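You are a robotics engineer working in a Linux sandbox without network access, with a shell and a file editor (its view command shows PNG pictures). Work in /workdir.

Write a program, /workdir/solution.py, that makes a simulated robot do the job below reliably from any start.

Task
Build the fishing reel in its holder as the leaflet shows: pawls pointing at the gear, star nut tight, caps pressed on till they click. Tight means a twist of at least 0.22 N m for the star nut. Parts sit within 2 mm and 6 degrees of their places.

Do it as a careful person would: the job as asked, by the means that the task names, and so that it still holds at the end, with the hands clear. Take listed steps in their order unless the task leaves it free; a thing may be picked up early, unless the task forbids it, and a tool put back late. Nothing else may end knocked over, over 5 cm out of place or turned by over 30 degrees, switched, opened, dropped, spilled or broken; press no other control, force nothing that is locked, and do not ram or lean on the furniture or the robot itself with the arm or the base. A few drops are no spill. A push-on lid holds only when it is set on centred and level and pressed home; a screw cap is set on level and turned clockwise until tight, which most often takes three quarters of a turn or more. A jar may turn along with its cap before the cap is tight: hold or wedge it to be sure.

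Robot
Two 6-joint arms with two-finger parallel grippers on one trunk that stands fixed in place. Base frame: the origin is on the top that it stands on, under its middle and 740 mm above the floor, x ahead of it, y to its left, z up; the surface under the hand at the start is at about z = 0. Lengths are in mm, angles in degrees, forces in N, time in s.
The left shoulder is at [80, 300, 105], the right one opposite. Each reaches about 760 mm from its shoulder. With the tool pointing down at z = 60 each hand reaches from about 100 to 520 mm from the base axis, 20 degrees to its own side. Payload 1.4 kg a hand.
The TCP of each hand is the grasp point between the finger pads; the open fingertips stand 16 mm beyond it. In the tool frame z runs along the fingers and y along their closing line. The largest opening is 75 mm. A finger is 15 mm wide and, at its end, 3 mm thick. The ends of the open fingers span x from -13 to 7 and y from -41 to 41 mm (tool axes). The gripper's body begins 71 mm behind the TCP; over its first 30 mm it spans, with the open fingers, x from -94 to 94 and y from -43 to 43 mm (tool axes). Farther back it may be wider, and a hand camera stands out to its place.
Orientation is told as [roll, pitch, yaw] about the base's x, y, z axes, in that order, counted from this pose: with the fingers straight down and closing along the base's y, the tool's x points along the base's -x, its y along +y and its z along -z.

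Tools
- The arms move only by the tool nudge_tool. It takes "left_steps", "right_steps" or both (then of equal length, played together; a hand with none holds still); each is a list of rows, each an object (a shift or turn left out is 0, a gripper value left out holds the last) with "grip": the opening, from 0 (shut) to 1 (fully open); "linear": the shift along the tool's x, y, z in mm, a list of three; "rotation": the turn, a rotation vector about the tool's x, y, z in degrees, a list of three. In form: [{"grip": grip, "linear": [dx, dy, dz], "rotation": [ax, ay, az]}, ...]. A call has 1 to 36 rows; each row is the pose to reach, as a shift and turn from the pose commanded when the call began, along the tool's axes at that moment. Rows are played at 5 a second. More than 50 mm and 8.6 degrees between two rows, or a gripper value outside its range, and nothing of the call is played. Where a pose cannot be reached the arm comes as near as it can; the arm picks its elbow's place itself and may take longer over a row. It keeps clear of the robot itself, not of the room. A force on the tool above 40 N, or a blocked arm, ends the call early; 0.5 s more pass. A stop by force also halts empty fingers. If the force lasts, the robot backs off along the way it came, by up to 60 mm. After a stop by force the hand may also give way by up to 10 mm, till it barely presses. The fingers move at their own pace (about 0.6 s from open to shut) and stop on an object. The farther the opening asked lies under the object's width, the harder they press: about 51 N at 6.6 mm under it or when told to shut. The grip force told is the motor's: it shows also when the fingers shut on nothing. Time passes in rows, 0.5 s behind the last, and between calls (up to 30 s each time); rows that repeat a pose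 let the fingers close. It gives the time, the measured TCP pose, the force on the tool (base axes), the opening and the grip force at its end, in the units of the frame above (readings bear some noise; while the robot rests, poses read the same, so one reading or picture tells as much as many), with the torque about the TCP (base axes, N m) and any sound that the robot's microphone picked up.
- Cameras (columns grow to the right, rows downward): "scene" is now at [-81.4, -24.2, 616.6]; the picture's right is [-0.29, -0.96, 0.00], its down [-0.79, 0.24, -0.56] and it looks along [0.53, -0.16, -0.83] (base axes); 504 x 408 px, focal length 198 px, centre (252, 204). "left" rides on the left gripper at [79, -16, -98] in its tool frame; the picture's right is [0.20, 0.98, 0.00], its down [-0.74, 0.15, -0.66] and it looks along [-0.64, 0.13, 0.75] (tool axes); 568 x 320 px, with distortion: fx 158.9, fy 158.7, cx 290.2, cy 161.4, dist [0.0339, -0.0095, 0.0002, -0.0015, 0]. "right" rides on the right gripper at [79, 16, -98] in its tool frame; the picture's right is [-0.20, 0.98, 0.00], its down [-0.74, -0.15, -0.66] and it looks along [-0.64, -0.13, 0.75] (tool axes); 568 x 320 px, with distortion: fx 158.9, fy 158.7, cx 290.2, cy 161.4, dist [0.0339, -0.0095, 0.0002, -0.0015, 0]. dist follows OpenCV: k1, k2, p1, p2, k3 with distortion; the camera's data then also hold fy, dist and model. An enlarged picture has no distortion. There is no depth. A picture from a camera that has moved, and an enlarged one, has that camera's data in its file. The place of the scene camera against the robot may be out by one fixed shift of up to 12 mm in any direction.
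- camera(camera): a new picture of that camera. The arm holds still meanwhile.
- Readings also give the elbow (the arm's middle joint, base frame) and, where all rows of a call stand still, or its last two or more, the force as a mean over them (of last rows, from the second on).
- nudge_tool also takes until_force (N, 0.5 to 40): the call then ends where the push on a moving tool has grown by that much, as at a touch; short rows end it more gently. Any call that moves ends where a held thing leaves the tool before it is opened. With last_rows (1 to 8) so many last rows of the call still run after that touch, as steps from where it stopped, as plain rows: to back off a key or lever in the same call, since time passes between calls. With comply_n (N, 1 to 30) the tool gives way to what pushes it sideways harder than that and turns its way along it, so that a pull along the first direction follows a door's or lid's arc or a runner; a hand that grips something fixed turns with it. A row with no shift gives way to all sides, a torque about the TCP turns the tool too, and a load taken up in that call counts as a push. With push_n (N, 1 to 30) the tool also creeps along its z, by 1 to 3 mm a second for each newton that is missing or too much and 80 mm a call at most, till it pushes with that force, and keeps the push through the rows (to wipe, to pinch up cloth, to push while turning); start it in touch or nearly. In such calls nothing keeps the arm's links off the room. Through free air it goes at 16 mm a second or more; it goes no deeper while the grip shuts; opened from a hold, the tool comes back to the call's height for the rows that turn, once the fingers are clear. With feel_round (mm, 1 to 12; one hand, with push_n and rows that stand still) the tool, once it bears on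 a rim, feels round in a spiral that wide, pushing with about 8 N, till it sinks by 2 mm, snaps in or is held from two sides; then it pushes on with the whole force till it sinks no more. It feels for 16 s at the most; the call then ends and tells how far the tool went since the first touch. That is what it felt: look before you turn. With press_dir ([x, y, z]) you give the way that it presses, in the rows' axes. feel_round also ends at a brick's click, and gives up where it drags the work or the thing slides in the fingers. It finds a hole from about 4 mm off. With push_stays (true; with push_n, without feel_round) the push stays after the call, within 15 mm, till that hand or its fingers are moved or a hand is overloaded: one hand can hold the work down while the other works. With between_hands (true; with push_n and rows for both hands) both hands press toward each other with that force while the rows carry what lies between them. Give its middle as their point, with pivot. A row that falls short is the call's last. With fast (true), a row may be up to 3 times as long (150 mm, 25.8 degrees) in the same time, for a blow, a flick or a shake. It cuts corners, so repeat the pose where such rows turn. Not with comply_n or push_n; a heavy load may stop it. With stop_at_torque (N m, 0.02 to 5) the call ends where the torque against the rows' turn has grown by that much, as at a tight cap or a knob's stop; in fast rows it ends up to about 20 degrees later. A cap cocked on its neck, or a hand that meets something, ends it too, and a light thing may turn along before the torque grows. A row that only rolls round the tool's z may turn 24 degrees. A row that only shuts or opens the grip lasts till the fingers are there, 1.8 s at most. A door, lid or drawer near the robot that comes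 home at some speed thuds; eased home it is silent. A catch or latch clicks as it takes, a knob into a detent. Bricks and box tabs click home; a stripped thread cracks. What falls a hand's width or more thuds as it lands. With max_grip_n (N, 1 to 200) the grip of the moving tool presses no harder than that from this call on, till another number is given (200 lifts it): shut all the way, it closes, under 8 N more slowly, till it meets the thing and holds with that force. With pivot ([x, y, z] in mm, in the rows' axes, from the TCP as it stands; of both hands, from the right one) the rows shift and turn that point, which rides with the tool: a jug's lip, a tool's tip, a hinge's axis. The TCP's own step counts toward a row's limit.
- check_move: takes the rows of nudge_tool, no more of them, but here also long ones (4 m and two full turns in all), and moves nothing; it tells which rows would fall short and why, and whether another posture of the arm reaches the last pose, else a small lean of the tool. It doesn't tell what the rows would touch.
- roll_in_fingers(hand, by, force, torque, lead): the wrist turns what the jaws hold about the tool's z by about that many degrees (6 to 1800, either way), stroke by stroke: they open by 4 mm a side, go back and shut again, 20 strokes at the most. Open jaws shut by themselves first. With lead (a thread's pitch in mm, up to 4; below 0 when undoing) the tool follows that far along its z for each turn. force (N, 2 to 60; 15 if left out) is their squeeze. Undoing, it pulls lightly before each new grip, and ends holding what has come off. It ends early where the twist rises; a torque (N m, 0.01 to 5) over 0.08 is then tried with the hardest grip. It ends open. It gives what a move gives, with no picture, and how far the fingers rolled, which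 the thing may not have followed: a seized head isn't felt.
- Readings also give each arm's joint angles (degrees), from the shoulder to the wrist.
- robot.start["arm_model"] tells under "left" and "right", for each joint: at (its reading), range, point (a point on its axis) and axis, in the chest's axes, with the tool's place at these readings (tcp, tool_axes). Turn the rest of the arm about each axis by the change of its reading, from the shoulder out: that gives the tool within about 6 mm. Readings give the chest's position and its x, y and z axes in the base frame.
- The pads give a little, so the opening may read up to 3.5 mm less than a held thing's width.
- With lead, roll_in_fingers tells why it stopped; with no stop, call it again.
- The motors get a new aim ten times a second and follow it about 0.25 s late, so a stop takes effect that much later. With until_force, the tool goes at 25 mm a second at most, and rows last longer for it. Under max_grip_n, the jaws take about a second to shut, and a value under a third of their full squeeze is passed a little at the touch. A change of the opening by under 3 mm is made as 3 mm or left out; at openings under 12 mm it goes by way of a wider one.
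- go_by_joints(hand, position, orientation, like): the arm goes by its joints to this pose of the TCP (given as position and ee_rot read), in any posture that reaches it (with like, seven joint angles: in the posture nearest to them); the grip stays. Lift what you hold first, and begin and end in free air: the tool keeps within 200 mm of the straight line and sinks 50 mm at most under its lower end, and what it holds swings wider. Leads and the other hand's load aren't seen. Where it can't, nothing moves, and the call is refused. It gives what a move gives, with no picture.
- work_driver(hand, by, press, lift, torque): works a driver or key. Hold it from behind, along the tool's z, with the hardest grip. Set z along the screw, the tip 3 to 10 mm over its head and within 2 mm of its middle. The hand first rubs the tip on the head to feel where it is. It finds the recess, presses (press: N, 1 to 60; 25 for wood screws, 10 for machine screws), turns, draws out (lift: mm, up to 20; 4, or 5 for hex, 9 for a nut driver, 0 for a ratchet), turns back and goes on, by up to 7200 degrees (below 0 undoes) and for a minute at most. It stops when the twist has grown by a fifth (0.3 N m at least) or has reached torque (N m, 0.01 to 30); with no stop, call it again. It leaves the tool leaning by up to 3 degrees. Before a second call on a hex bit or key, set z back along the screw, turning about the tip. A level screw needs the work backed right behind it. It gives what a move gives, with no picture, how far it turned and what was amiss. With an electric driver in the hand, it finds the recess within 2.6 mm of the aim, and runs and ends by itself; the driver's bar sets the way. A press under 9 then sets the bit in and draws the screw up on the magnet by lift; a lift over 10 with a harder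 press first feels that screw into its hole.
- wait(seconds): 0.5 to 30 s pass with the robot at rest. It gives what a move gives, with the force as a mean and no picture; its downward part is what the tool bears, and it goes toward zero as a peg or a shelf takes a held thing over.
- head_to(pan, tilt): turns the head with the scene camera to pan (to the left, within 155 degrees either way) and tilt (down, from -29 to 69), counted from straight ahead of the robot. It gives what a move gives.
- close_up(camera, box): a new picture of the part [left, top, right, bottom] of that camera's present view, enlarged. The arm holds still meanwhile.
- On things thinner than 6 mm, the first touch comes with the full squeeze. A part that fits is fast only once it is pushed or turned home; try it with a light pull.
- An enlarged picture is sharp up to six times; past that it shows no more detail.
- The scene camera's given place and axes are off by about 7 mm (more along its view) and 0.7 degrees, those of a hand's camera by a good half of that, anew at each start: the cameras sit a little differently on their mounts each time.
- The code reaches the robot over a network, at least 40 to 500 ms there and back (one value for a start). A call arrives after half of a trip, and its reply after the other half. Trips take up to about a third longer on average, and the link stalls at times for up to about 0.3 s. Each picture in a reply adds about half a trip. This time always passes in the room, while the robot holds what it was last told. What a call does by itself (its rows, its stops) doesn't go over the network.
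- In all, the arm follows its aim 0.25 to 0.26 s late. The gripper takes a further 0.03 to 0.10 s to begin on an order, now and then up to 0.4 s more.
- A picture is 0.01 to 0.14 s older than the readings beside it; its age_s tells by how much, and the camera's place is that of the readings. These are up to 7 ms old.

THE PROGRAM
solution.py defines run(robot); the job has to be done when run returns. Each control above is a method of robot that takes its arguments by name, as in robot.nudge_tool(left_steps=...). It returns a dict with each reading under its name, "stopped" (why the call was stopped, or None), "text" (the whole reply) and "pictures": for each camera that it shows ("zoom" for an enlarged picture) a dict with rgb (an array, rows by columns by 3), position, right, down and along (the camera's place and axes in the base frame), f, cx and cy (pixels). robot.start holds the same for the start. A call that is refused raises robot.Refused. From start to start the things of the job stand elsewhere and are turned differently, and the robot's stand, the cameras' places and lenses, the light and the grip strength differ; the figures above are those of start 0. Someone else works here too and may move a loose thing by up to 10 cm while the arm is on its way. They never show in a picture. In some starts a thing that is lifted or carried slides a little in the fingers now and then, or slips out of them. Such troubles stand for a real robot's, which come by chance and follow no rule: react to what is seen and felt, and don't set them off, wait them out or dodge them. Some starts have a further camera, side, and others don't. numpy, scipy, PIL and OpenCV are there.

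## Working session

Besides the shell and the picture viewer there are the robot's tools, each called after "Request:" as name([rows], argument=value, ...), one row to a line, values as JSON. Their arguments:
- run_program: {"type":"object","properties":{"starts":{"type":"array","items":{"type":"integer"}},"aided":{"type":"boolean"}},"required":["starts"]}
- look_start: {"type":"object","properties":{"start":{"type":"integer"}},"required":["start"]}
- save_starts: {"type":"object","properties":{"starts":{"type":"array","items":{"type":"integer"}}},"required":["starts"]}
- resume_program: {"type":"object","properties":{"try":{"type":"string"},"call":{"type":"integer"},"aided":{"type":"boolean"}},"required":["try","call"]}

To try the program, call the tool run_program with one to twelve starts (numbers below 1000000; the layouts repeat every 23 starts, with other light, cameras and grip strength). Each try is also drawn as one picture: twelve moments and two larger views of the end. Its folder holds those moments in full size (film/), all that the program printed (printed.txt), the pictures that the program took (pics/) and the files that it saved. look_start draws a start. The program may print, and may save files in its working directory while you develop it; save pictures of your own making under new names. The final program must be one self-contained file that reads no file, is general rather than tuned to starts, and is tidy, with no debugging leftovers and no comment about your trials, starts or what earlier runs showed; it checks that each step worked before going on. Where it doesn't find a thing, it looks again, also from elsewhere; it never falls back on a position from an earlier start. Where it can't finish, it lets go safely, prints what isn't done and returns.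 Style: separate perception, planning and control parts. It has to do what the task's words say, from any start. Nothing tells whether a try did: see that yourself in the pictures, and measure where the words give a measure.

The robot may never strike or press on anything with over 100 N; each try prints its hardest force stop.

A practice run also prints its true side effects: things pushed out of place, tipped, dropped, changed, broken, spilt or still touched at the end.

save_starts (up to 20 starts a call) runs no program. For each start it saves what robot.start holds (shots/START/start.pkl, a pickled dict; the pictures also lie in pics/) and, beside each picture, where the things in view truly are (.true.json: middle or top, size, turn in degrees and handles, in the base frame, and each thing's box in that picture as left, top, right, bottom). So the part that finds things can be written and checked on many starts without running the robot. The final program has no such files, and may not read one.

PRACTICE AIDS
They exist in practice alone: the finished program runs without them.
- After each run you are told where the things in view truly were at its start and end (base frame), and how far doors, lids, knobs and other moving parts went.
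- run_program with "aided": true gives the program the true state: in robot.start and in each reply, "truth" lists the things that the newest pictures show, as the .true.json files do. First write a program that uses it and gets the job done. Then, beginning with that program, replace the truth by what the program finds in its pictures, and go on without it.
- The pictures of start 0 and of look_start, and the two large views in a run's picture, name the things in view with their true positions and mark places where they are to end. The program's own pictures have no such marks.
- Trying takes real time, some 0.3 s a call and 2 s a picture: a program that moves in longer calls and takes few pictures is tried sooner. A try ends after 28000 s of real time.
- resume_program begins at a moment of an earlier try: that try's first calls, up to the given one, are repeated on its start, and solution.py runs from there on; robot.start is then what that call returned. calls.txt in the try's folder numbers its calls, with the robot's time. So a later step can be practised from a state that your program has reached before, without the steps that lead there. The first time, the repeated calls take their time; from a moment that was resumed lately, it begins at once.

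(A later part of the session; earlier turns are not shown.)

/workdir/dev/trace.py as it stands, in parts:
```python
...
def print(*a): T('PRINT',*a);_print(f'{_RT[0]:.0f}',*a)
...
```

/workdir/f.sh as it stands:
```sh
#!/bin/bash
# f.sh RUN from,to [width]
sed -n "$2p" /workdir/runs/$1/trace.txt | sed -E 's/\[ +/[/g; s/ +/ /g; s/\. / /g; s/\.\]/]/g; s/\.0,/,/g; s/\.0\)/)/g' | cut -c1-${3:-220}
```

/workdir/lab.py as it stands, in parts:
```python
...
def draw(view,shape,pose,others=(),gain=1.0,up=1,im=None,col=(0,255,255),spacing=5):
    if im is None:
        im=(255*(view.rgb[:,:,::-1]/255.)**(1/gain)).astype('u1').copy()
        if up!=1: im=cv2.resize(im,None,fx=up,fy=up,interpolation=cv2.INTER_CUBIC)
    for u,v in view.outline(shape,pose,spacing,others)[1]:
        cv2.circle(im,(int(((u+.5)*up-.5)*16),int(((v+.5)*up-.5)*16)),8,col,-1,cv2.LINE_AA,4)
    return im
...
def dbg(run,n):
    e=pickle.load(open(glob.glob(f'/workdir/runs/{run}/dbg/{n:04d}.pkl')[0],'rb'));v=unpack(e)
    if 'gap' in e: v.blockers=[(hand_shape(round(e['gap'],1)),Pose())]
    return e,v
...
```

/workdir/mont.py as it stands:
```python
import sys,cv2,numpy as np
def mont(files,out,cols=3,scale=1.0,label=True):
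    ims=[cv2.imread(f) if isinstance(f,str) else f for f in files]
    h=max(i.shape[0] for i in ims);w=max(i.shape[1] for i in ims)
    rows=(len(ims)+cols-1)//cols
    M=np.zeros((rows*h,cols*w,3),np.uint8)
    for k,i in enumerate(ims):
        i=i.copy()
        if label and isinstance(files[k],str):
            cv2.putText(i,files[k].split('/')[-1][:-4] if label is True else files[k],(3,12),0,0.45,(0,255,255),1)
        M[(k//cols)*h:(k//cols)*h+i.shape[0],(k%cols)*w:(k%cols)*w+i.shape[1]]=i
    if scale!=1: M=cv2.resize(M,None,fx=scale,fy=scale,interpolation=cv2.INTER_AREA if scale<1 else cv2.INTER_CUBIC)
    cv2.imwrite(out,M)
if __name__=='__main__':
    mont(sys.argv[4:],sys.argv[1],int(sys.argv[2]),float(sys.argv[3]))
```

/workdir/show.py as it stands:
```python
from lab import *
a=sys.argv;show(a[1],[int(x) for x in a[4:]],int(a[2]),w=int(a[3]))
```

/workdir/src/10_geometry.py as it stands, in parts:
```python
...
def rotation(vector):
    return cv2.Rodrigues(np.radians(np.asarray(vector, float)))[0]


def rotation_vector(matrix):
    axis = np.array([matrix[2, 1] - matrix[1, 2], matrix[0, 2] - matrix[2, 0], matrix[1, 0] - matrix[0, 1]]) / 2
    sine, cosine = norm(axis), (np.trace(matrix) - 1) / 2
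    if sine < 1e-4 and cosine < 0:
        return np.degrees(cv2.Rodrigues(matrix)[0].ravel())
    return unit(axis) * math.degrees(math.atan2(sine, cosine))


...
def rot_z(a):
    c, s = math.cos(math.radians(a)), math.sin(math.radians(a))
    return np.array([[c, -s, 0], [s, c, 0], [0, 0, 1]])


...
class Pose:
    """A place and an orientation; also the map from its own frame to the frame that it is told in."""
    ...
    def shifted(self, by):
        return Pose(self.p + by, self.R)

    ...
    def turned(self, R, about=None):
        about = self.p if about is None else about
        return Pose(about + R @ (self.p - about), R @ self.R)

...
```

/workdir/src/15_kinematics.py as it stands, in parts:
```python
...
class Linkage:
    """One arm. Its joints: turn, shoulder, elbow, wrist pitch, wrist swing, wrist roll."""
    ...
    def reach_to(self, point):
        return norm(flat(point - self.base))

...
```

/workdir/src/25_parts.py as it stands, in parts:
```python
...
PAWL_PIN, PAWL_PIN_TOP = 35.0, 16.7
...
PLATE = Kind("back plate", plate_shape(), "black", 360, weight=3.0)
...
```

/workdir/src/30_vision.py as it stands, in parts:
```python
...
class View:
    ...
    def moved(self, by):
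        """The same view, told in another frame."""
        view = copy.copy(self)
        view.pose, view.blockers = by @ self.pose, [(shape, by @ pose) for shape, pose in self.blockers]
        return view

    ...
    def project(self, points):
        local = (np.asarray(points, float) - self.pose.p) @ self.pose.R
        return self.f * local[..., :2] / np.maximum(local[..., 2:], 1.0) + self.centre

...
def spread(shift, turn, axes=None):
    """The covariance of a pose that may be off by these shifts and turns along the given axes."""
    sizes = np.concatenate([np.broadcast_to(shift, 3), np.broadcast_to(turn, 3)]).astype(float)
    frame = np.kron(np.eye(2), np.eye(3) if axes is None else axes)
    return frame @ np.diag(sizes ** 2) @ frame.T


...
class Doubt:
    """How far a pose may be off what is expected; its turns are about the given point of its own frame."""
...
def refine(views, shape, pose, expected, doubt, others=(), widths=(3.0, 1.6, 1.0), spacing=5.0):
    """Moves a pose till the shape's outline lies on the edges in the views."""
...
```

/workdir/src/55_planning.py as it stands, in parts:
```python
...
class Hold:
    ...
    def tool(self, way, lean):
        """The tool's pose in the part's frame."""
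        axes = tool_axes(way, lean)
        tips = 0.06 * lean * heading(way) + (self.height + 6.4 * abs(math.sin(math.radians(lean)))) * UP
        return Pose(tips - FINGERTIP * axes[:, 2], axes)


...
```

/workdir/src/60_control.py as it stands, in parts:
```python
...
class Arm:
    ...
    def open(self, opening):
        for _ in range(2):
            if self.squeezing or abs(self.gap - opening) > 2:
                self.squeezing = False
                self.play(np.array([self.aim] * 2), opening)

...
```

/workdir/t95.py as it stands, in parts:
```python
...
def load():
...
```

```bash
cd /workdir && cat > m22.py <<'EOF'
from lab import *
from scipy.optimize import least_squares
lk=Linkage('left')
def P(q):
    t=lk.tool(q);return np.array([lk.reach_to(t.p),t.p[2],sum(q[1:4])])
for s in (168,99):
    L=pickle.load(open(f'runs/045_start{s}/far.pkl','rb'))
    for rng in (range(3,42),range(43,83)):
        q0=L[rng[0]][2];J=np.array([P(q0+.5*e)-P(q0-.5*e) for e in np.eye(6)[1:4]]).T
        def res(x,model):
            o=[]
            for i in rng:
                r0,aims,r1,*_=L[i];q=r0[1:4].copy();pa=L[i-1][1][-1][1:4]
                for a in aims[:,1:4]:
                    n=np.clip(q,a-x[3:6],a-x[:3]);q=n+(x[6:9]*(n-q) if model else 0)
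                o.append(J@(r1[1:4]-q))
            return np.array(o)
        for m in (0,1):
            x=least_squares(lambda x:(res(x,m)*[1,1,3]).ravel(),[-.7,-.4,-.3,.7,.4,.3]+[0,0,0]*m).x;r=res(x,m);print(s,x,r.std(0))
        X=np.array([[*(P(L[i][1][-1])-P(L[i-1][1][-1])),*(P(L[i][1][-1])-P(np.vstack([L[i-1][1][-1],L[i][1]])[-3])),len(L[i][1])] for i in rng])
        print('   corr',*[np.corrcoef(np.c_[r[:,k],X].T)[0,1:] for k in (0,1)])
EOF
python3 m22.py 2>&1 | sed 's/  */ /g'
```

```text
168 [-0.66 -0.75 -0.31 0.71 0.39 0.39] [0.61 0.83 0.2 ]
168 [-0.66 -0.74 -0.33 0.71 0.38 0.4 0. -0.12 0.03] [0.6 0.84 0.2 ]
 corr [-0.27 0.07 -0.14 -0.22 0.02 -0.17 0.18] [-0.05 -0.14 0.13 -0. -0.14 0.22 0.04]
168 [-1.31 -0.06 -0.59 0.77 0.53 -0.27] [0.86 2.85 0.33]
168 [-1.24 -0.06 -0.66 0.69 0.54 -0.18 -0.45 -0.25 0.05] [0.87 2.75 0.33]
 corr [ 0.14 -0.11 0.35 0.03 -0.13 0.21 0.2 ] [ 0.14 -0.19 0.1 0.14 -0.14 0.04 0.29]
99 [-0.74 -0.79 -0.13 0.74 0.26 0.43] [0.37 0.8 0.17]
99 [-0.65 -0.77 -0.22 0.58 0.34 0.45 -0.51 -0.14 0.03] [0.36 0.73 0.15]
 corr [-0.11 0.17 -0.08 -0.21 0.02 -0.08 0.02] [-0.1 -0.09 0.03 -0. -0.29 0.32 0. ]
99 [-1.05 -0.44 -0.1 0.79 0.06 0.36] [0.71 2.08 0.25]
99 [-0.87 -0.47 -0.04 0.64 0.11 0.3 -0.58 -0.3 -0.41] [0.67 1.85 0.22]
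 corr [-0. 0.01 -0.01 0.24 -0.09 0.03 -0.14] [ 0.12 -0.17 0.12 0.01 -0.2 0.15 -0.01]
```

```bash
cd /workdir && grep -E "round #" runs/043_start168/trace.txt | sed -E 's/\[ +/[/g; s/ +/ /g' | sed -E "s/\['.*'\]//" | head -24 | cut -c1-100; python3 show.py 043_start168 3 520 83 84 85 86 87 94
```

```text
 0.0 round #8  err [0.1 0. 0. 1.4 -0.3 -1.8 5.6 1.8 -0.1]
 41.6 round #11  err [-0. -0. -0. -1.7 1.5 0.7 -6.5 -4.4 1.1]
 89.1 round #19  err [0.1 -0. 0. 2.1 0.5 -1.8 7.4 0.9 0.7]
 94.1 round #22  err [-0.1 0.2 -0. 2.6 0.4 -2.1 7.9 1.4 0.9]
 128.5 round #28  err [-0. 0.5 -0. 2. 0.2 -2.1 6.6 2.9 3.2]
 172.5 round #43  err [-0.1 0.6 -0. 2. 0.5 -2. 5.3 1.2 3.9]
 199.9 round #50  err [-0.1 0.8 -0. 1.8 0.3 -2.2 5.7 1.6 4.8]
 243.0 round #75  err [-0.3 1. -0.3 2.6 0.4 -2.4 5.9 1.7 1.2]
 285.7 round #83  err [-0. 0.7 -0.6 3.3 0.5 -1.7 1.7 -1.8 3.3]
 308.8 round #88  err [0. 1. -0.6 0.9 -0.1 -1.8 -3.8 -3.1 -7.4]
 332.9 round #93  err [-0. 1. -0.6 1.2 0.1 -1.5 -5.1 -3. -2. ]
 354.8 round #97  err [-0.1 0.9 -0.6 1.2 0.2 -1.7 -5. -3.5 -1.7]
 386.0 round #105  err [0.2 1. -0.7 0.3 0.5 -2.2 -3. -5.3 -2.3]
 433.6 round #130  err [0.2 0.9 -0.4 1.9 0.6 -2.3 3.8 -0.5 2.5]
 459.4 round #135  err [0.1 1. -0.5 2.1 0.6 -2.3 2.9 -0.3 2.8]
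 487.1 round #143  err [0.2 0.9 -0.5 2.2 0.2 -2.4 3.3 -1.9 3.3]
 536.8 round #168  err [0.2 0.2 -0.4 2.2 0.8 -2.6 5.1 -2. 0.9]
 638.4 round #205  err [0.2 0.2 -0.3 2.5 1. -2.5 5.6 -1.5 -1.6]
 699.8 round #229  err [0.2 -0.1 -0.3 2.6 1. -2.5 5.8 -2.7 -1. ]
 796.9 round #259  err [0.2 -0.1 -0.2 3.2 1. -2.5 7.1 -1.7 -3.2]
 836.9 round #281  err [0.1 -0.1 -0.1 2.7 0.8 -2.5 7.1 -2.1 -2.8]
 890.0 round #303  err [0.2 0.2 -0.4 3.2 0.7 -2.5 6.1 -1.4 -3.3]
 937.6 round #324  err [0.1 0.2 -0.5 3.2 0.8 -2.7 6.4 -0.4 -2.4]
1291.0 round #390  err [0.2 0.8 -0.3 2.5 0.9 -2.7 3.9 0.1 1.5]
```

View /workdir/v/a.png

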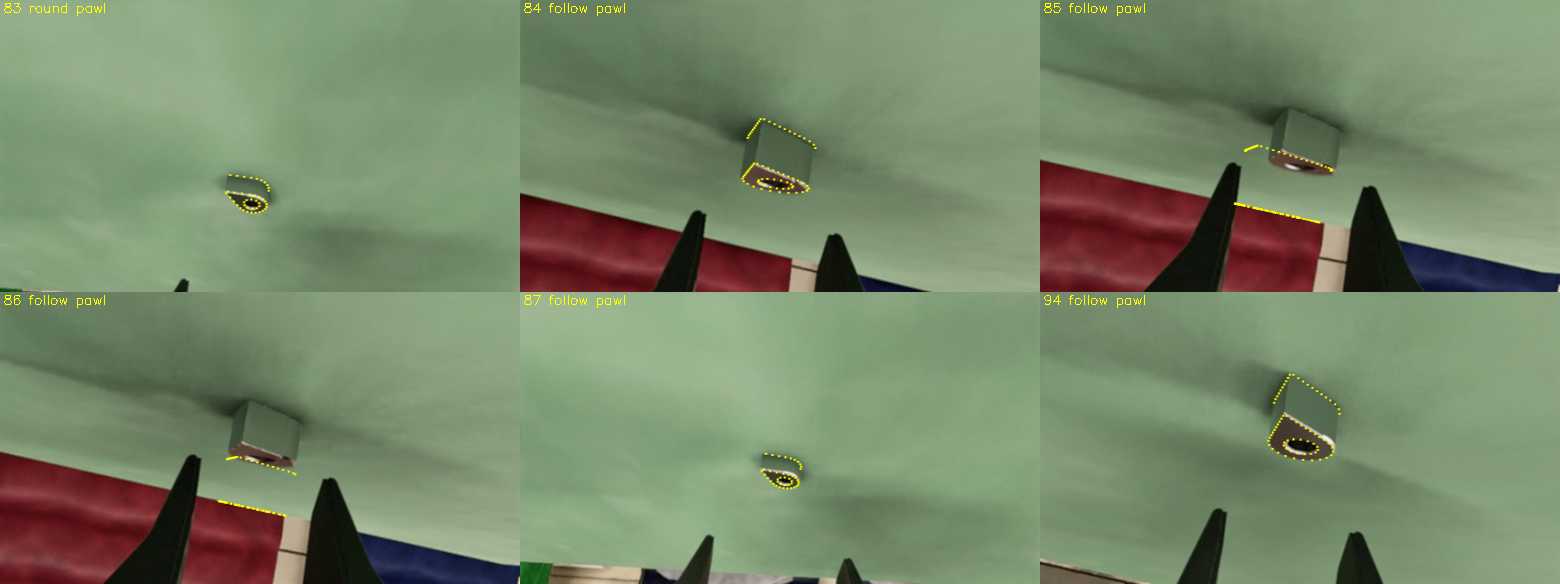

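```bash
cd /workdir && cat src/30_vision.py; grep -n "follow #" runs/043_start142/trace.txt | sed -E 's/ +/ /g' | cut -c1-130 | sed -n 8,22p
```

```text
# ======================================================================================================
# Perception: pictures, and fitting shapes to the edges in them
# ======================================================================================================

EDGE_BINS = 8


def hidden_share(shape, pose, eye, others):
    """The share of a thing's edges that other things hide from an eye."""
    points = pose(shape.edges(pose.inverse()(eye), 6.0)[0])
    hidden = np.zeros(len(points), bool)
    for other, place in others:
        hidden |= other.hides(place.inverse()(points), place.inverse()(eye))
    return float(hidden.mean())


class View:
    """A picture without distortion, with its camera. The camera's pose may be told in any frame.

    The blockers are shapes with poses that stand in the way, such as the fingers.
    """

    def __init__(self, rgb, f, centre, pose, blockers=(), filled=None):
        self.rgb, self.f, self.centre, self.pose = rgb, f, np.array(centre, float), pose
        self.size = np.array(rgb.shape[1::-1])
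        self.blockers = list(blockers)
        self.filled = np.ones(rgb.shape[:2], bool) if filled is None else filled
        self._tones = self._grain = self._edge_maps = None

    @staticmethod
    def stitched(pictures, pose, blockers=()):
        """One view from enlarged pictures that were taken from one place, with their exposures made alike."""
        f = float(np.median([picture["f"] for picture in pictures]))
        tiles = [(p["rgb"], f / p["f"], (0.5 - np.array([p["cx"], p["cy"]])) * f / p["f"]) for p in pictures]
        starts = np.array([start for _, _, start in tiles])
        ends = np.array([start + (np.array(rgb.shape[1::-1]) - 1) * stretch for rgb, stretch, start in tiles])
        centre = -starts.min(0)
        width, height = np.floor(ends.max(0) + centre + 1e-6).astype(int) + 1
        whole, filled = np.zeros((height, width, 3), np.float32), np.zeros((height, width), bool)
        for (rgb, stretch, start), end in zip(tiles, ends):
            low, high = np.ceil(start + centre - 1e-6).astype(int), np.floor(end + centre + 1e-6).astype(int) + 1
            move = np.hstack([stretch * np.eye(2), (start + centre - low)[:, None]])
            tile = cv2.warpAffine(rgb, move, tuple(map(int, high - low)), flags=cv2.INTER_CUBIC,
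                                  borderMode=cv2.BORDER_REPLICATE).astype(np.float32)
            area = np.s_[low[1]:high[1], low[0]:high[0]]
            shared = filled[area] & (tile.max(2) < 240) & (tile.max(2) > 25)
            if shared.sum() > 100:
                tile *= np.clip(np.median(whole[area][shared].sum(1) / tile[shared].sum(1)), 0.7, 1.4)
            whole[area] = np.where(filled[area][..., None], whole[area], tile)
            filled[area] = True
        return View(np.clip(whole + 0.5, 0, 255).astype(np.uint8), f, centre, pose, blockers, filled)

    def around(self, points, margin, finest=None):
        """The part of the view that shows some points with a margin (mm), at most so many pixels to the mm."""
        pixels, scale = self.project(points), self.scale(np.mean(points, 0))
        low = np.clip(pixels.min(0) - margin * scale - 8, 0, self.size - 16).astype(int)
        high = np.clip(pixels.max(0) + margin * scale + 8, low + 16, self.size).astype(int)
        area = np.s_[low[1]:high[1], low[0]:high[0]]
        part = View(self.rgb[area], self.f, self.centre - low, self.pose, self.blockers, self.filled[area])
        return part.shrunk(finest / scale) if finest and finest < 0.8 * scale else part

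    def shrunk(self, factor):
        rgb, filled = (cv2.resize(a, None, fx=factor, fy=factor, interpolation=cv2.INTER_AREA)
                       for a in (self.rgb, self.filled.astype(np.float32)))
        return View(rgb, self.f * factor, (self.centre + 0.5) * factor - 0.5, self.pose, self.blockers, filled > 0.99)

    def seen_from(self, pose):
        """The same picture, with another idea of where its camera was."""
        view = copy.copy(self)
        view.pose = pose
        return view

    def moved(self, by):
        """The same view, told in another frame."""
        view = copy.copy(self)
        view.pose, view.blockers = by @ self.pose, [(shape, by @ pose) for shape, pose in self.blockers]
        return view

    def sample(self, image, pixels):
        at = np.clip(np.round(pixels), 0, self.size - 1).astype(int)
        return image[at[..., 1], at[..., 0]]

    def project(self, points):
        local = (np.asarray(points, float) - self.pose.p) @ self.pose.R
        return self.f * local[..., :2] / np.maximum(local[..., 2:], 1.0) + self.centre

    def rays(self, pixels):
        plane = (np.asarray(pixels, float) - self.centre) / self.f
        return unit(np.concatenate([plane, np.ones(plane.shape[:-1] + (1,))], -1)) @ self.pose.R.T

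    def on_plane(self, pixels, z):
        rays = self.rays(pixels)
        return self.pose.p + rays * (z - self.pose.p[2]) / np.minimum(rays[..., 2:], -1e-3)

    def scale(self, point):
        """Pixels to the millimetre at a point."""
        return self.f / max(float((point - self.pose.p) @ self.pose.R[:, 2]), 1.0)

    def contains(self, pixels, margin=0):
        return np.all((pixels >= margin) & (pixels <= self.size - 1 - margin), -1) & self.sample(self.filled, pixels)

    @property
    def tones(self):
        """The picture with its dark tones spread, so that edges count alike in light and shade."""
        if self._tones is None:
            self._tones = cv2.GaussianBlur(np.sqrt(self.rgb.astype(np.float32) + 12) * 16, (0, 0), 0.7)
        return self._tones

    @property
    def grain(self):
        if self._grain is None:
            steps = np.linalg.norm(self.tones[::3, 2::3] - self.tones[::3, :-2:3], axis=2)[self.filled[::3, 2::3]]
            self._grain = float(np.median(steps)) / 2 if steps.size else 1.0
        return self._grain

    @property
    def edge_maps(self):
        """For each edge direction, how clearly an edge of that direction runs through each pixel."""
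        if self._edge_maps is None:
            smooth = cv2.GaussianBlur(self.tones, (0, 0), 0.8)
            gx, gy = (cv2.Sobel(smooth, cv2.CV_32F, dx, 1 - dx, scale=0.125) for dx in (1, 0))
            xx, xy, yy = (gx * gx).sum(2), (gx * gy).sum(2), (gy * gy).sum(2)
            strength = (xx + yy) / (xx + yy + (2.5 + self.grain) ** 2)
            across = 0.5 * np.arctan2(2 * xy, xx - yy)
            self._edge_maps = [(strength * np.cos(across - k * math.pi / EDGE_BINS) ** 8).astype(np.float32)
                               for k in range(EDGE_BINS)]
        return self._edge_maps

    def outline(self, shape, pose, spacing=5.0, others=()):
        """The edges of a shape that this view shows: points, pixels, normals in the picture, weights."""
        scale = self.scale(pose.p + pose.axis * shape.height / 2)
        eye = pose.inverse()(self.pose.p)
        points, tangents, weights = shape.edges(eye, spacing / scale)
        placed = pose(points)
        keep = np.flatnonzero(self.contains(self.project(placed), 3))
        keep = keep[~shape.hides(points[keep], eye)]
        for other, other_pose in list(others) + self.blockers:
            back = other_pose.inverse()
            keep = keep[~other.hides(back(placed[keep]), back(self.pose.p))]
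        placed = placed[keep]
        pixels = self.project(placed)
        along = (self.project(placed + 0.05 * tangents[keep] @ pose.R.T) - pixels) / (0.05 * scale)
        seen_length = np.minimum(np.linalg.norm(along, axis=1), 1.0)
        return placed, pixels, unit(along)[:, ::-1] * [1, -1], weights[keep] * seen_length

    def edge_peaks(self, pixels, normals, reach, count=4):
        """Along each normal, where the clearest edges lie and how clear they are (0 to 1)."""
        steps = np.arange(-reach - 2, reach + 2.01, 0.5)
        line = pixels[:, None] + steps[:, None] * normals[:, None]
        sideways = normals[:, None, ::-1] * [1, -1]
        profiles = [cv2.remap(self.tones, (line + k * sideways).astype(np.float32), None, cv2.INTER_LINEAR,
                              borderMode=cv2.BORDER_REPLICATE) for k in (-2, -1, 0, 1, 2)]
        profile = np.mean(profiles, 0)
        slope = np.linalg.norm(profile[:, 4:] - profile[:, :-4], axis=2) / 2
        crosswise = np.linalg.norm(profiles[4] - profiles[0], axis=2)[:, 3:-3] / 4
        before, here, after = slope[:, :-2], slope[:, 1:-1], slope[:, 2:]
        floor = 1.5 + 0.8 * self.grain
        clear = here ** 2 / (here ** 2 + floor ** 2 + (2 * crosswise) ** 2) * here / (here + 0.5 * floor)
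        clear = np.where((here > before) & (here >= after), clear, 0)
        place = steps[3:-3] + 0.25 * (before - after) / np.minimum(before - 2 * here + after, -1e-6)
        best = np.argsort(-clear, 1)[:, :count]
        clear = np.take_along_axis(clear, best, 1)
        return np.where(clear > 0, np.take_along_axis(place, best, 1), 0), clear


def camera_pose(picture):
    u, _, v = np.linalg.svd(np.array([picture["right"], picture["down"], picture["along"]], float).T)
    return Pose(picture["position"], u @ v)


def match_edges(offsets, clear, moved, width):
    """For each outline point the edge that suits it best: how far off it is, and how well it suits."""
    miss = offsets - moved[:, None]
    suits = clear * np.exp(-0.5 * (miss / width) ** 2)
    best = suits.argmax(1)[:, None]
    return np.take_along_axis(miss, best, 1)[:, 0], np.take_along_axis(suits, best, 1)[:, 0]


def spread(shift, turn, axes=None):
    """The covariance of a pose that may be off by these shifts and turns along the given axes."""
    sizes = np.concatenate([np.broadcast_to(shift, 3), np.broadcast_to(turn, 3)]).astype(float)
    frame = np.kron(np.eye(2), np.eye(3) if axes is None else axes)
    return frame @ np.diag(sizes ** 2) @ frame.T


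def sight_errors(view, shape, pose, others):
    """How far a shape's small errors may mislead a fit: most along the line of sight, and the more the less shows of it.

    Returns the point of the shape's axis that this is told about, the general covariance and that along the line.
    """
    points = view.outline(shape, pose, 12.0, others)[0]
    points = points if len(points) > 5 else pose(shape.corners)
    middle = pose((0, 0, pose.inverse()(points)[:, 2].mean()))
    ray = np.concatenate([unit(points.mean(0) - view.pose.p), np.zeros(3)])
    width = math.sqrt(2 * abs(np.linalg.eigvalsh(np.cov(np.cross(points, ray[:3]).T))[1]))
    coarseness = norm(middle - view.pose.p) / max(width, 5.0)
    return middle, spread(0.1, 0.1 + 0.06 * coarseness), np.outer(ray, ray) * (0.2 * coarseness) ** 2


class Doubt:
    """How far a pose may be off what is expected; its turns are about the given point of its own frame."""

    def __init__(self, covariance, about=(0, 0, 0)):
        self.information, self.about = np.linalg.inv(covariance), np.array(about, float)


class Fit:
    def __init__(self, pose, score, count, information=None):
        self.pose, self.score, self.count, self.information = pose, score, count, information


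def refine(views, shape, pose, expected, doubt, others=(), widths=(3.0, 1.6, 1.0), spacing=5.0):
    """Moves a pose till the shape's outline lies on the edges in the views."""
    score, total, information = 0.0, 0.0, doubt.information
    for width in widths:
        pivot = pose(doubt.about)
        rows, offsets, clear, weights = [], [], [], []
        for view in views:
            points, pixels, normals, weight = view.outline(shape, pose, spacing, others)
            if len(points) < 4 or not weight.any():
                continue
            shift = np.stack([((view.project(points + 0.01 * e) - pixels) * normals).sum(1) / 0.01
                              for e in np.eye(3)], 1)
            rows.append(np.hstack([shift, np.radians(np.cross(points - pivot, shift))]))
            found = view.edge_peaks(pixels, normals, math.ceil(2.5 * width + 1))
            offsets.append(found[0])
            clear.append(found[1])
            weights.append(weight)
        if not rows:
            return Fit(pose, 0.0, 0.0, doubt.information)
        rows, offsets, clear, weights = map(np.concatenate, (rows, offsets, clear, weights))
        off = np.concatenate([pivot - expected(doubt.about), rotation_vector(pose.R @ expected.R.T)])
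        trust = min(1.0, 25.0 / weights.sum()) / (0.5 * width) ** 2
        step = np.zeros(6)
        for _ in range(8):
            miss, suits = match_edges(offsets, clear, rows @ step, width)
            weighted = rows.T * (weights * suits * trust)
            information = weighted @ rows + doubt.information
            step += np.linalg.solve(information, weighted @ miss - doubt.information @ (off + step))
        total = float(weights.sum())
        score = float(weights @ match_edges(offsets, clear, rows @ step, width)[1]) / total
        pose = pose.turned(rotation(step[3:]), pivot).shifted(step[:3])
    return Fit(pose, score, total, information)


def slide_search(view, shape, poses, reach, others=(), keep=3, slack=2.0, in_plane=True):
    """Slides each pose's outline over the picture, by up to reach mm, and returns the best places."""
    scale = view.scale(poses[0].p)
    stride = max(1, int(slack))
    span = int(reach * scale / stride) + 1
    pad = span * stride
    maps = [cv2.copyMakeBorder(cv2.GaussianBlur(m, (0, 0), slack * 0.6), pad, pad, pad, pad,
                               cv2.BORDER_CONSTANT, value=0.05) for m in view.edge_maps]
    spacing = max(4.0, shape.radius * scale / 10)
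    found = []
    for pose in poses:
        _, pixels, normals, weights = view.outline(shape, pose, spacing, others)
        if len(pixels) < 6:
            continue
        bins = np.round(np.arctan2(normals[:, 1], normals[:, 0]) / math.pi * EDGE_BINS).astype(int) % EDGE_BINS
        votes = np.zeros((2 * span + 1, 2 * span + 1), np.float32)
        for (u, v), k, weight in zip(np.round(pixels).astype(int), bins, weights):
            votes += np.float32(weight) * maps[k][v:v + 2 * pad + 1:stride, u:u + 2 * pad + 1:stride]
        votes /= weights.sum()
        tops = np.argwhere(votes == cv2.dilate(votes, np.ones((5, 5), np.uint8)))
        middle = pose.p + pose.axis * shape.height / 2
        for row, column in sorted(tops, key=lambda t: -votes[t[0], t[1]])[:keep]:
            ray = view.rays(view.project(middle) + (np.array([column, row]) - span) * stride)
            normal = pose.axis if in_plane and ray @ pose.axis < -0.3 else -unit(middle - view.pose.p)
            depth = (middle - view.pose.p) @ normal / min(ray @ normal, -1e-3)
            found.append((float(votes[row, column]), pose.shifted(view.pose.p + depth * ray - middle)))
    found.sort(key=lambda item: -item[0])
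    return [pose for _, pose in found[:keep]]

29: 45.8 follow #11 spindle cap ok 0.94 37 tool [-0.4 -0.7 0.8] [-0.8 0.5 1.1] thing [0.4 4.4] 0.00
30: 45.8 follow #12 sleeve ok 0.69 152 tool [0. 0. 0.1] [-0. 0.8 0.3] thing [1.3 0.5] 0.00
31: 45.8 follow #13 washer rest ok 0.53 282 tool [0.3 0. 0. ] [-0.3 0.7 0.3] thing [0.9 0.8] 0.10
32: 45.8 follow #14 cork washer ok 0.65 107 tool [ 0.1 -0. 0. ] [ 0.1 0. -0. ] thing [-1.4 -1.6] 0.00
40: 96.0 follow #18 holder ok 0.69 657 tool [-0.4 0.8 1.4] [ 0.3 -0.2 0. ] thing [ 0.8 -1.1] 0.20
41: 96.0 follow #19 handle cap ok 0.70 20 tool [0. 0.4 0.1] [ 0. -0.1 0.1] thing [-0.6 -2.3] -0.00
42: 96.0 follow #20 washer rest ok 0.55 204 tool [ 0.1 0.2 -0. ] [0.1 0. 0. ] thing [-0.1 -1.5] -0.30
47: 101.0 follow #22 back plate ok 0.47 944 tool [-1.3 -2.7 -2.2] [-0.4 0.5 -0. ] thing [3.9 4.9] 0.40
52: 107.4 follow #24 back plate FAIL 0.39 719 tool [0. 0. 0.] [0. 0. 0.] thing [0. 0.] 0.00
53: 107.4 follow #25 back plate FAIL ASTRAY 0.37 721 tool [0. 0. 0.] [0. 0. 0.] thing [0. 0.] 0.00
54: 107.4 follow #26 back plate FAIL 0.39 719 tool [0. 0. 0.] [0. 0. 0.] thing [0. 0.] 0.00
58: 111.5 follow #27 back plate ok 0.48 956 tool [0.2 0.8 0. ] [-0. -0. 0.1] thing [-0.5 -1.1] -0.00
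67: 117.7 follow #29 back plate ok 0.48 972 tool [-0.3 0.6 -0.2] [-0. 0. 0.1] thing [ 0.3 -1. ] 0.00
79: 126.9 follow #32 back plate ok 0.48 961 tool [ 0.3 -0.3 0.3] [-0.1 -0.1 -0. ] thing [-0.8 1.2] 0.30
88: 133.1 follow #34 back plate ok 0.48 960 tool [-0.2 -0.3 -0.3] [-0. 0.1 -0. ] thing [0.4 0.7] -0.00
```

```bash
cd /workdir && python3 show.py 043_start142 2 780 22 24 && python3 - <<'EOF'
import json,glob
for f in glob.glob('shots/4/pics/*.true.json')[:3]:
    d=json.load(open(f));d=d['things'] if isinstance(d,dict) else d
    print([t for t in d if 'back plate' in t['name']])
from lab import *
for n in (22,24):
    e,v=dbg('043_start142',n);t=Pose(*e['tool']);p=t@Pose(*e['items'][0][1:]);print(p.p,p.yaw,p.tilt,'cam',t(v.pose.p),[(x[1],Pose(x[1],x[2]).yaw) for x in e['things'] if x[0]=='back plate'])
EOF
```

```text
[{'name': 'reel back plate', 'centre': [785.0, 308.0, 49.0], 'size': [120.0, 162.0, 98.0], 'yaw': -43.0, 'tilt': 0, 'foot_top_z': [0.0, 98.0], 'box': [532, 315, 552, 328]}]
[{'name': 'reel back plate', 'centre': [785.0, 308.0, 49.0], 'size': [120.0, 162.0, 98.0], 'yaw': -43.0, 'tilt': 0, 'foot_top_z': [0.0, 98.0], 'box': [163, 305, 188, 333]}]
[{'name': 'reel back plate', 'centre': [785.0, 308.0, 49.0], 'size': [120.0, 162.0, 98.0], 'yaw': -43.0, 'tilt': 0, 'foot_top_z': [0.0, 98.0], 'box': [512, 223, 586, 281]}]
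[784.69 308.67  -0.22] -42.104774106456425 0.1682228877361772 cam [525.23 281.53 171.88] [(array([784.66, 308.62,   0.  ]), -42.12170766938181)]
[791.24 299.11   3.43] -42.82625422763273 0.5151375097023552 cam [656.64 285.53  81.22] [(array([784.66, 308.62,   0.  ]), -42.12170766938181)]
```

View /workdir/v/a.png

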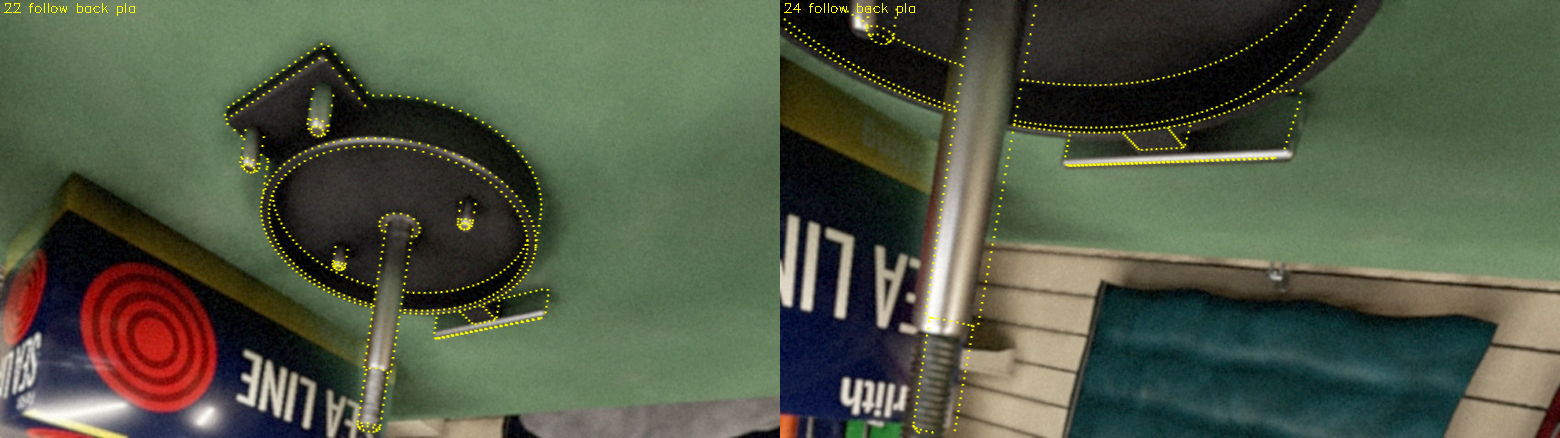

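```bash
cd /workdir && cat > m22.py <<'EOF'
from lab import *
from scipy.optimize import least_squares
e,v=dbg('043_start142',24);t=Pose(*e['tool']);w=v.moved(t);print(v.size,v.f,v.centre,e['read'],PAWL_PIN,PAWL_PIN_TOP)
exp=Pose((784.66,308.62,0),rot_z(-42.1));k=v.size[0]/780
px=(np.array([(938,428),(943,330),(1068,163),(1293,155),(861,27)])-[780,0])*k
for X in ([(0,0,98),(0,0,72.7),(-34,83,14),(34,83,14),(-PAWL_PIN,0,PAWL_PIN_TOP)],[(0,0,98),(0,0,72.7),(34,83,14),(-34,83,14),(PAWL_PIN,0,PAWL_PIN_TOP)]):
    P=lambda x:exp.turned(rotation(x[3:]),exp.p).shifted(x[:3])
    r=least_squares(lambda x:(w.project(P(x)(np.array(X,float)))-px).ravel(),np.zeros(6));print(r.x,r.fun)
f=refine([w],PLATE.shape,P(r.x),P(r.x),Doubt(spread(5,3)),widths=(6,3,2,1.2));print(f.score,f.pose.p-exp.p,rotation_vector(f.pose.R@exp.R.T))
cv2.imwrite('v/a.png',np.hstack([draw(w,PLATE.shape,exp),draw(w,PLATE.shape,f.pose)]))
EOF
python3 m22.py; ./f.sh 043_start142 44,56 200; sed -n 95,108p runs/043_start142/calls.txt
```

```text
[568 319] 404.6 [130.7 401.5] [ 0.41 67.01 29.27 16.47  1.3   1.05] 35.0 16.7
[ 45.33 -10.75   4.06  18.    18.53 102.61] [ -7.52 -34.13  -3.91 -14.06   0.87 -14.11  16.74  16.76 -12.83  35.34]
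[  1.   -11.09   4.05  -0.53  -0.7   -0.67] [-7.16  8.51  2.86 -5.54 -2.55 -0.71 -1.91 -4.27  7.15  1.6 ]
0.41393594787659743 [  6.08 -11.19   5.19] [-0.94  1.1  -0.43]
 96.0 ==== FIT 0 back plate call 95 cpu 56
 96.0 plan back plate None
 96.0 travel left [[650, 303, 170]]
 101.0 follow #22 back plate ok 0.47 944 tool [-1.3 -2.7 -2.2] [-0.4 0.5 -0 ] thing [3.9 4.9] 0.40
 101.0 round #23 ['back plate 0.54 [784.7 308.6]'] err [-0.2 0 -0.1 -2.2 1.3 -2 -11.9 -0.7 3.4]
 103.1 plan back plate None
 103.1 PICK left back plate [784.7 308.6 0 ] r 724 way 2 lean 70 spare 6.00
 103.1 travel left [[773, 308, 119]]
 107.4 follow #24 back plate FAIL 0.39 719 tool [0 0 0] [0 0 0] thing [0 0] 0.00
 107.4 follow #25 back plate FAIL ASTRAY 0.37 721 tool [0 0 0] [0 0 0] thing [0 0] 0.00
 107.4 follow #26 back plate FAIL 0.39 719 tool [0 0 0] [0 0 0] thing [0 0] 0.00
 107.4 PRINT Once more: the back plate isn't where it was
 107.4 plan back plate None
95 96.2 s close_up
96 97.6 s check_move
97 101.0 s nudge_tool
98 101.1 s close_up
99 103.1 s nudge_tool
100 105.4 s check_move
101 107.4 s nudge_tool
102 107.5 s close_up
103 109.4 s nudge_tool
104 109.5 s check_move
105 111.5 s nudge_tool
106 111.6 s close_up
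107 113.5 s nudge_tool
108 116.4 s nudge_tool
```

View /workdir/v/a.png

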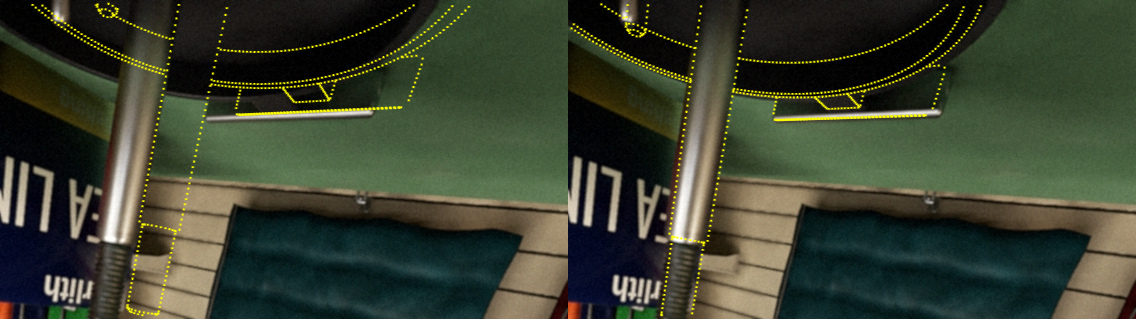

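```bash
cd /workdir && for r in 042_start119 043_start168 041_start99 041_start122 041_start145; do echo $r; grep -m1 -B4 -A9 "PICK left back plate" runs/$r/trace.txt | grep -E "follow|round|PICK" | sed -E 's/\[ +/[/g; s/ +/ /g' | cut -c1-170; done; grep -E "calib|round" runs/043_start142/trace.txt | head -8 | sed -E "s/\['.*'\]//"
```

```text
042_start119
 127.6 follow #22 back plate ok 0.64 966 tool [-0.8 -2.5 -2.4] [-0.4 0.5 -0. ] thing [3.4 4.4] 0.10
 127.6 round #23 ['back plate 0.52 [782.8 307.3]'] err [-0.2 0.1 -0.1 -2.2 1.1 -1.6 -12.6 -0.8 3.4]
 130.4 PICK left back plate [782.8 307.3 0. ] r 722 way 2 lean 70 spare 6.00
 135.2 follow #24 back plate ok 0.40 703 tool [-3. 3.9 -2.9] [0.2 0.3 0.2] thing [4.2 -5.2] 0.50
 142.8 follow #25 back plate ok 0.44 653 tool [-2.5 3.9 -1.8] [0.2 0.2 0.2] thing [0.6 -0.9] 3.00
043_start168
 94.1 follow #20 back plate ok 0.58 926 tool [-0.6 -2.2 -2.5] [-0.3 0.6 -0.1] thing [4.1 4.6] 0.20
 94.1 follow #21 pressure plate FAIL 0.38 164 tool [0. 0. 0.] [0. 0. 0.] thing [0. 0.] 0.00
 94.1 round #22 ['back plate 0.53 [788.1 316.5]', 'gear 0.43 [711.7 417.6]'] err [-0.1 0.2 -0. 2.6 0.4 -2.1 7.9 1.4 0.9]
 96.7 PICK left back plate [788.1 316.5 0. ] r 728 way 11 lean 70 spare 6.00
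 101.2 follow #23 back plate ok 0.58 816 tool [-0.5 1.5 -2.4] [0.1 0.2 0. ] thing [-0.6 -1.8] -0.20
 103.7 follow #24 back plate ok 0.59 911 tool [-0.2 0.2 -0.9] [-0. 0.1 0. ] thing [0.1 -0. ] -0.20
041_start99
 119.1 follow #20 back plate ok 0.62 955 tool [-0.7 -2. -1.9] [-0.2 0.5 -0.1] thing [5. 4.3] -0.20
 119.1 follow #21 pressure plate FAIL 0.36 169 tool [0. 0. 0.] [0. 0. 0.] thing [0. 0.] 0.00
 119.1 round #22 ['back plate 0.51 [787. 315.1]', 'gear 0.45 [710.4 415.9]'] err [-0.1 0.1 -0. 2.7 0.2 -1.8 8. 1.3 0.6]
 122.0 PICK left back plate [787. 315.1 0. ] r 727 way 11 lean 70 spare 6.00
 126.4 follow #23 back plate ok 0.51 646 tool [-2. -0.1 -0.7] [0.1 -0.2 -0. ] thing [4.7 1.3] 0.10
 131.3 follow #24 back plate ok 0.45 916 tool [-1.5 1.2 -2. ] [-0.1 0.2 0.1] thing [0.4 -0.3] 0.40
041_start122
 99.0 follow #21 back plate ok 0.60 967 tool [0.2 -1.9 -1.6] [-0.3 0.4 -0.1] thing [0.4 3.3] 0.00
 99.0 follow #22 pressure plate FAIL 0.36 158 tool [0. 0. 0.] [0. 0. 0.] thing [0. 0.] 0.00
 99.0 round #23 ['back plate 0.63 [790. 316.3]', 'gear 0.46 [713.6 417.4]'] err [-0.1 0.1 0. 2.7 0.4 -2. 9.9 1.7 0.4]
 101.4 PICK left back plate [790. 316.3 0. ] r 730 way 11 lean 70 spare 6.00
 105.5 follow #24 back plate ok 0.60 500 tool [-0.9 1.2 -0.7] [0.3 0.4 -0. ] thing [1.4 -1.1] 0.90
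 108.3 follow #25 back plate ok 0.59 913 tool [1.4 -1.8 -1.4] [-0.2 0.1 -0.1] thing [-0.5 0.5] -1.00
041_start145
 111.2 follow #21 back plate ok 0.60 881 tool [-0.9 -2.3 -1.9] [-0.3 0.5 -0.1] thing [6.4 5. ] -0.00
 111.2 follow #22 pressure plate FAIL 0.36 172 tool [0. 0. 0.] [0. 0. 0.] thing [0. 0.] 0.00
 111.2 round #23 ['back plate 0.54 [786.2 314.7]', 'gear 0.42 [710.4 415.8]'] err [-0.2 0.1 -0. 2.8 0.4 -2. 7.8 1.1 0.4]
 114.0 PICK left back plate [786.2 314.7 0. ] r 726 way 11 lean 70 spare 6.00
 118.5 follow #24 back plate ok 0.58 715 tool [-0.4 1.1 -1.8] [-0. 0.1 0.1] thing [-0.4 -1.5] -0.10
 123.2 follow #25 back plate ok 0.55 916 tool [0. -0.7 -0.1] [-0. -0.1 -0. ] thing [-0. 0.2] 0.10
   0.0 calib True [ 75.8 -17.5 -94.8]
   0.0 calib True [ 76.1  19.  -97.6]
   0.0  round #10  err [  0.1  -0.1  -0.1  -2.6   0.9  -1.3 -10.9  -1.4   2.2]
  45.8  round #15  err [ 0.1  0.   0.   2.  -1.  -1.6  8.6  3.4 -0.6]
  96.0  round #21  err [  0.1  -0.1  -0.1  -2.6   1.4  -1.5 -11.7  -1.2   3.4]
 101.0  round #23  err [ -0.2   0.   -0.1  -2.2   1.3  -2.  -11.9  -0.7   3.4]
 111.5  round #28  err [ -0.1   0.1  -0.1  -2.2   1.3  -2.  -11.8  -0.5   3.6]
 117.7  round #30  err [ -0.1   0.1  -0.1  -2.2   1.3  -2.1 -11.9  -0.4   3.6]
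```

```bash
cd /workdir && wc -l src/*.py && ls snaps | tail -5 && sort -n v/l0.txt v/l1.txt | grep 153; ls runs | tail -20
```

```text
    17 src/00_head.py
   122 src/10_geometry.py
    89 src/15_kinematics.py
   292 src/20_solids.py
   224 src/25_parts.py
   275 src/30_vision.py
    43 src/35_cameras.py
   314 src/40_finding.py
   198 src/42_scene.py
   234 src/45_hand_eye.py
   469 src/55_planning.py
   274 src/60_control.py
   769 src/70_job.py
  3320 total
040030_ctx14a.tgz
040243_ctx14b.tgz
040315_ctx15a.tgz
040517_ctx16a.tgz
040636_ctx17a.tgz
15 153 | F | 0.89  654  -31  -44 d0 | 0.89  654  -31  -44 d0 | 0.43  403 -210 d0 | 0.35  263  -52 d0 | 0.28  345 -384 d0
042_start127
042_start129
042_start132
042_start136
042_start137
043_start138
043_start141
043_start142
043_start143
043_start148
043_start151
043_start153
043_start154
043_start156
043_start157
043_start168
044_start101
044_start168
045_start168
045_start99
```

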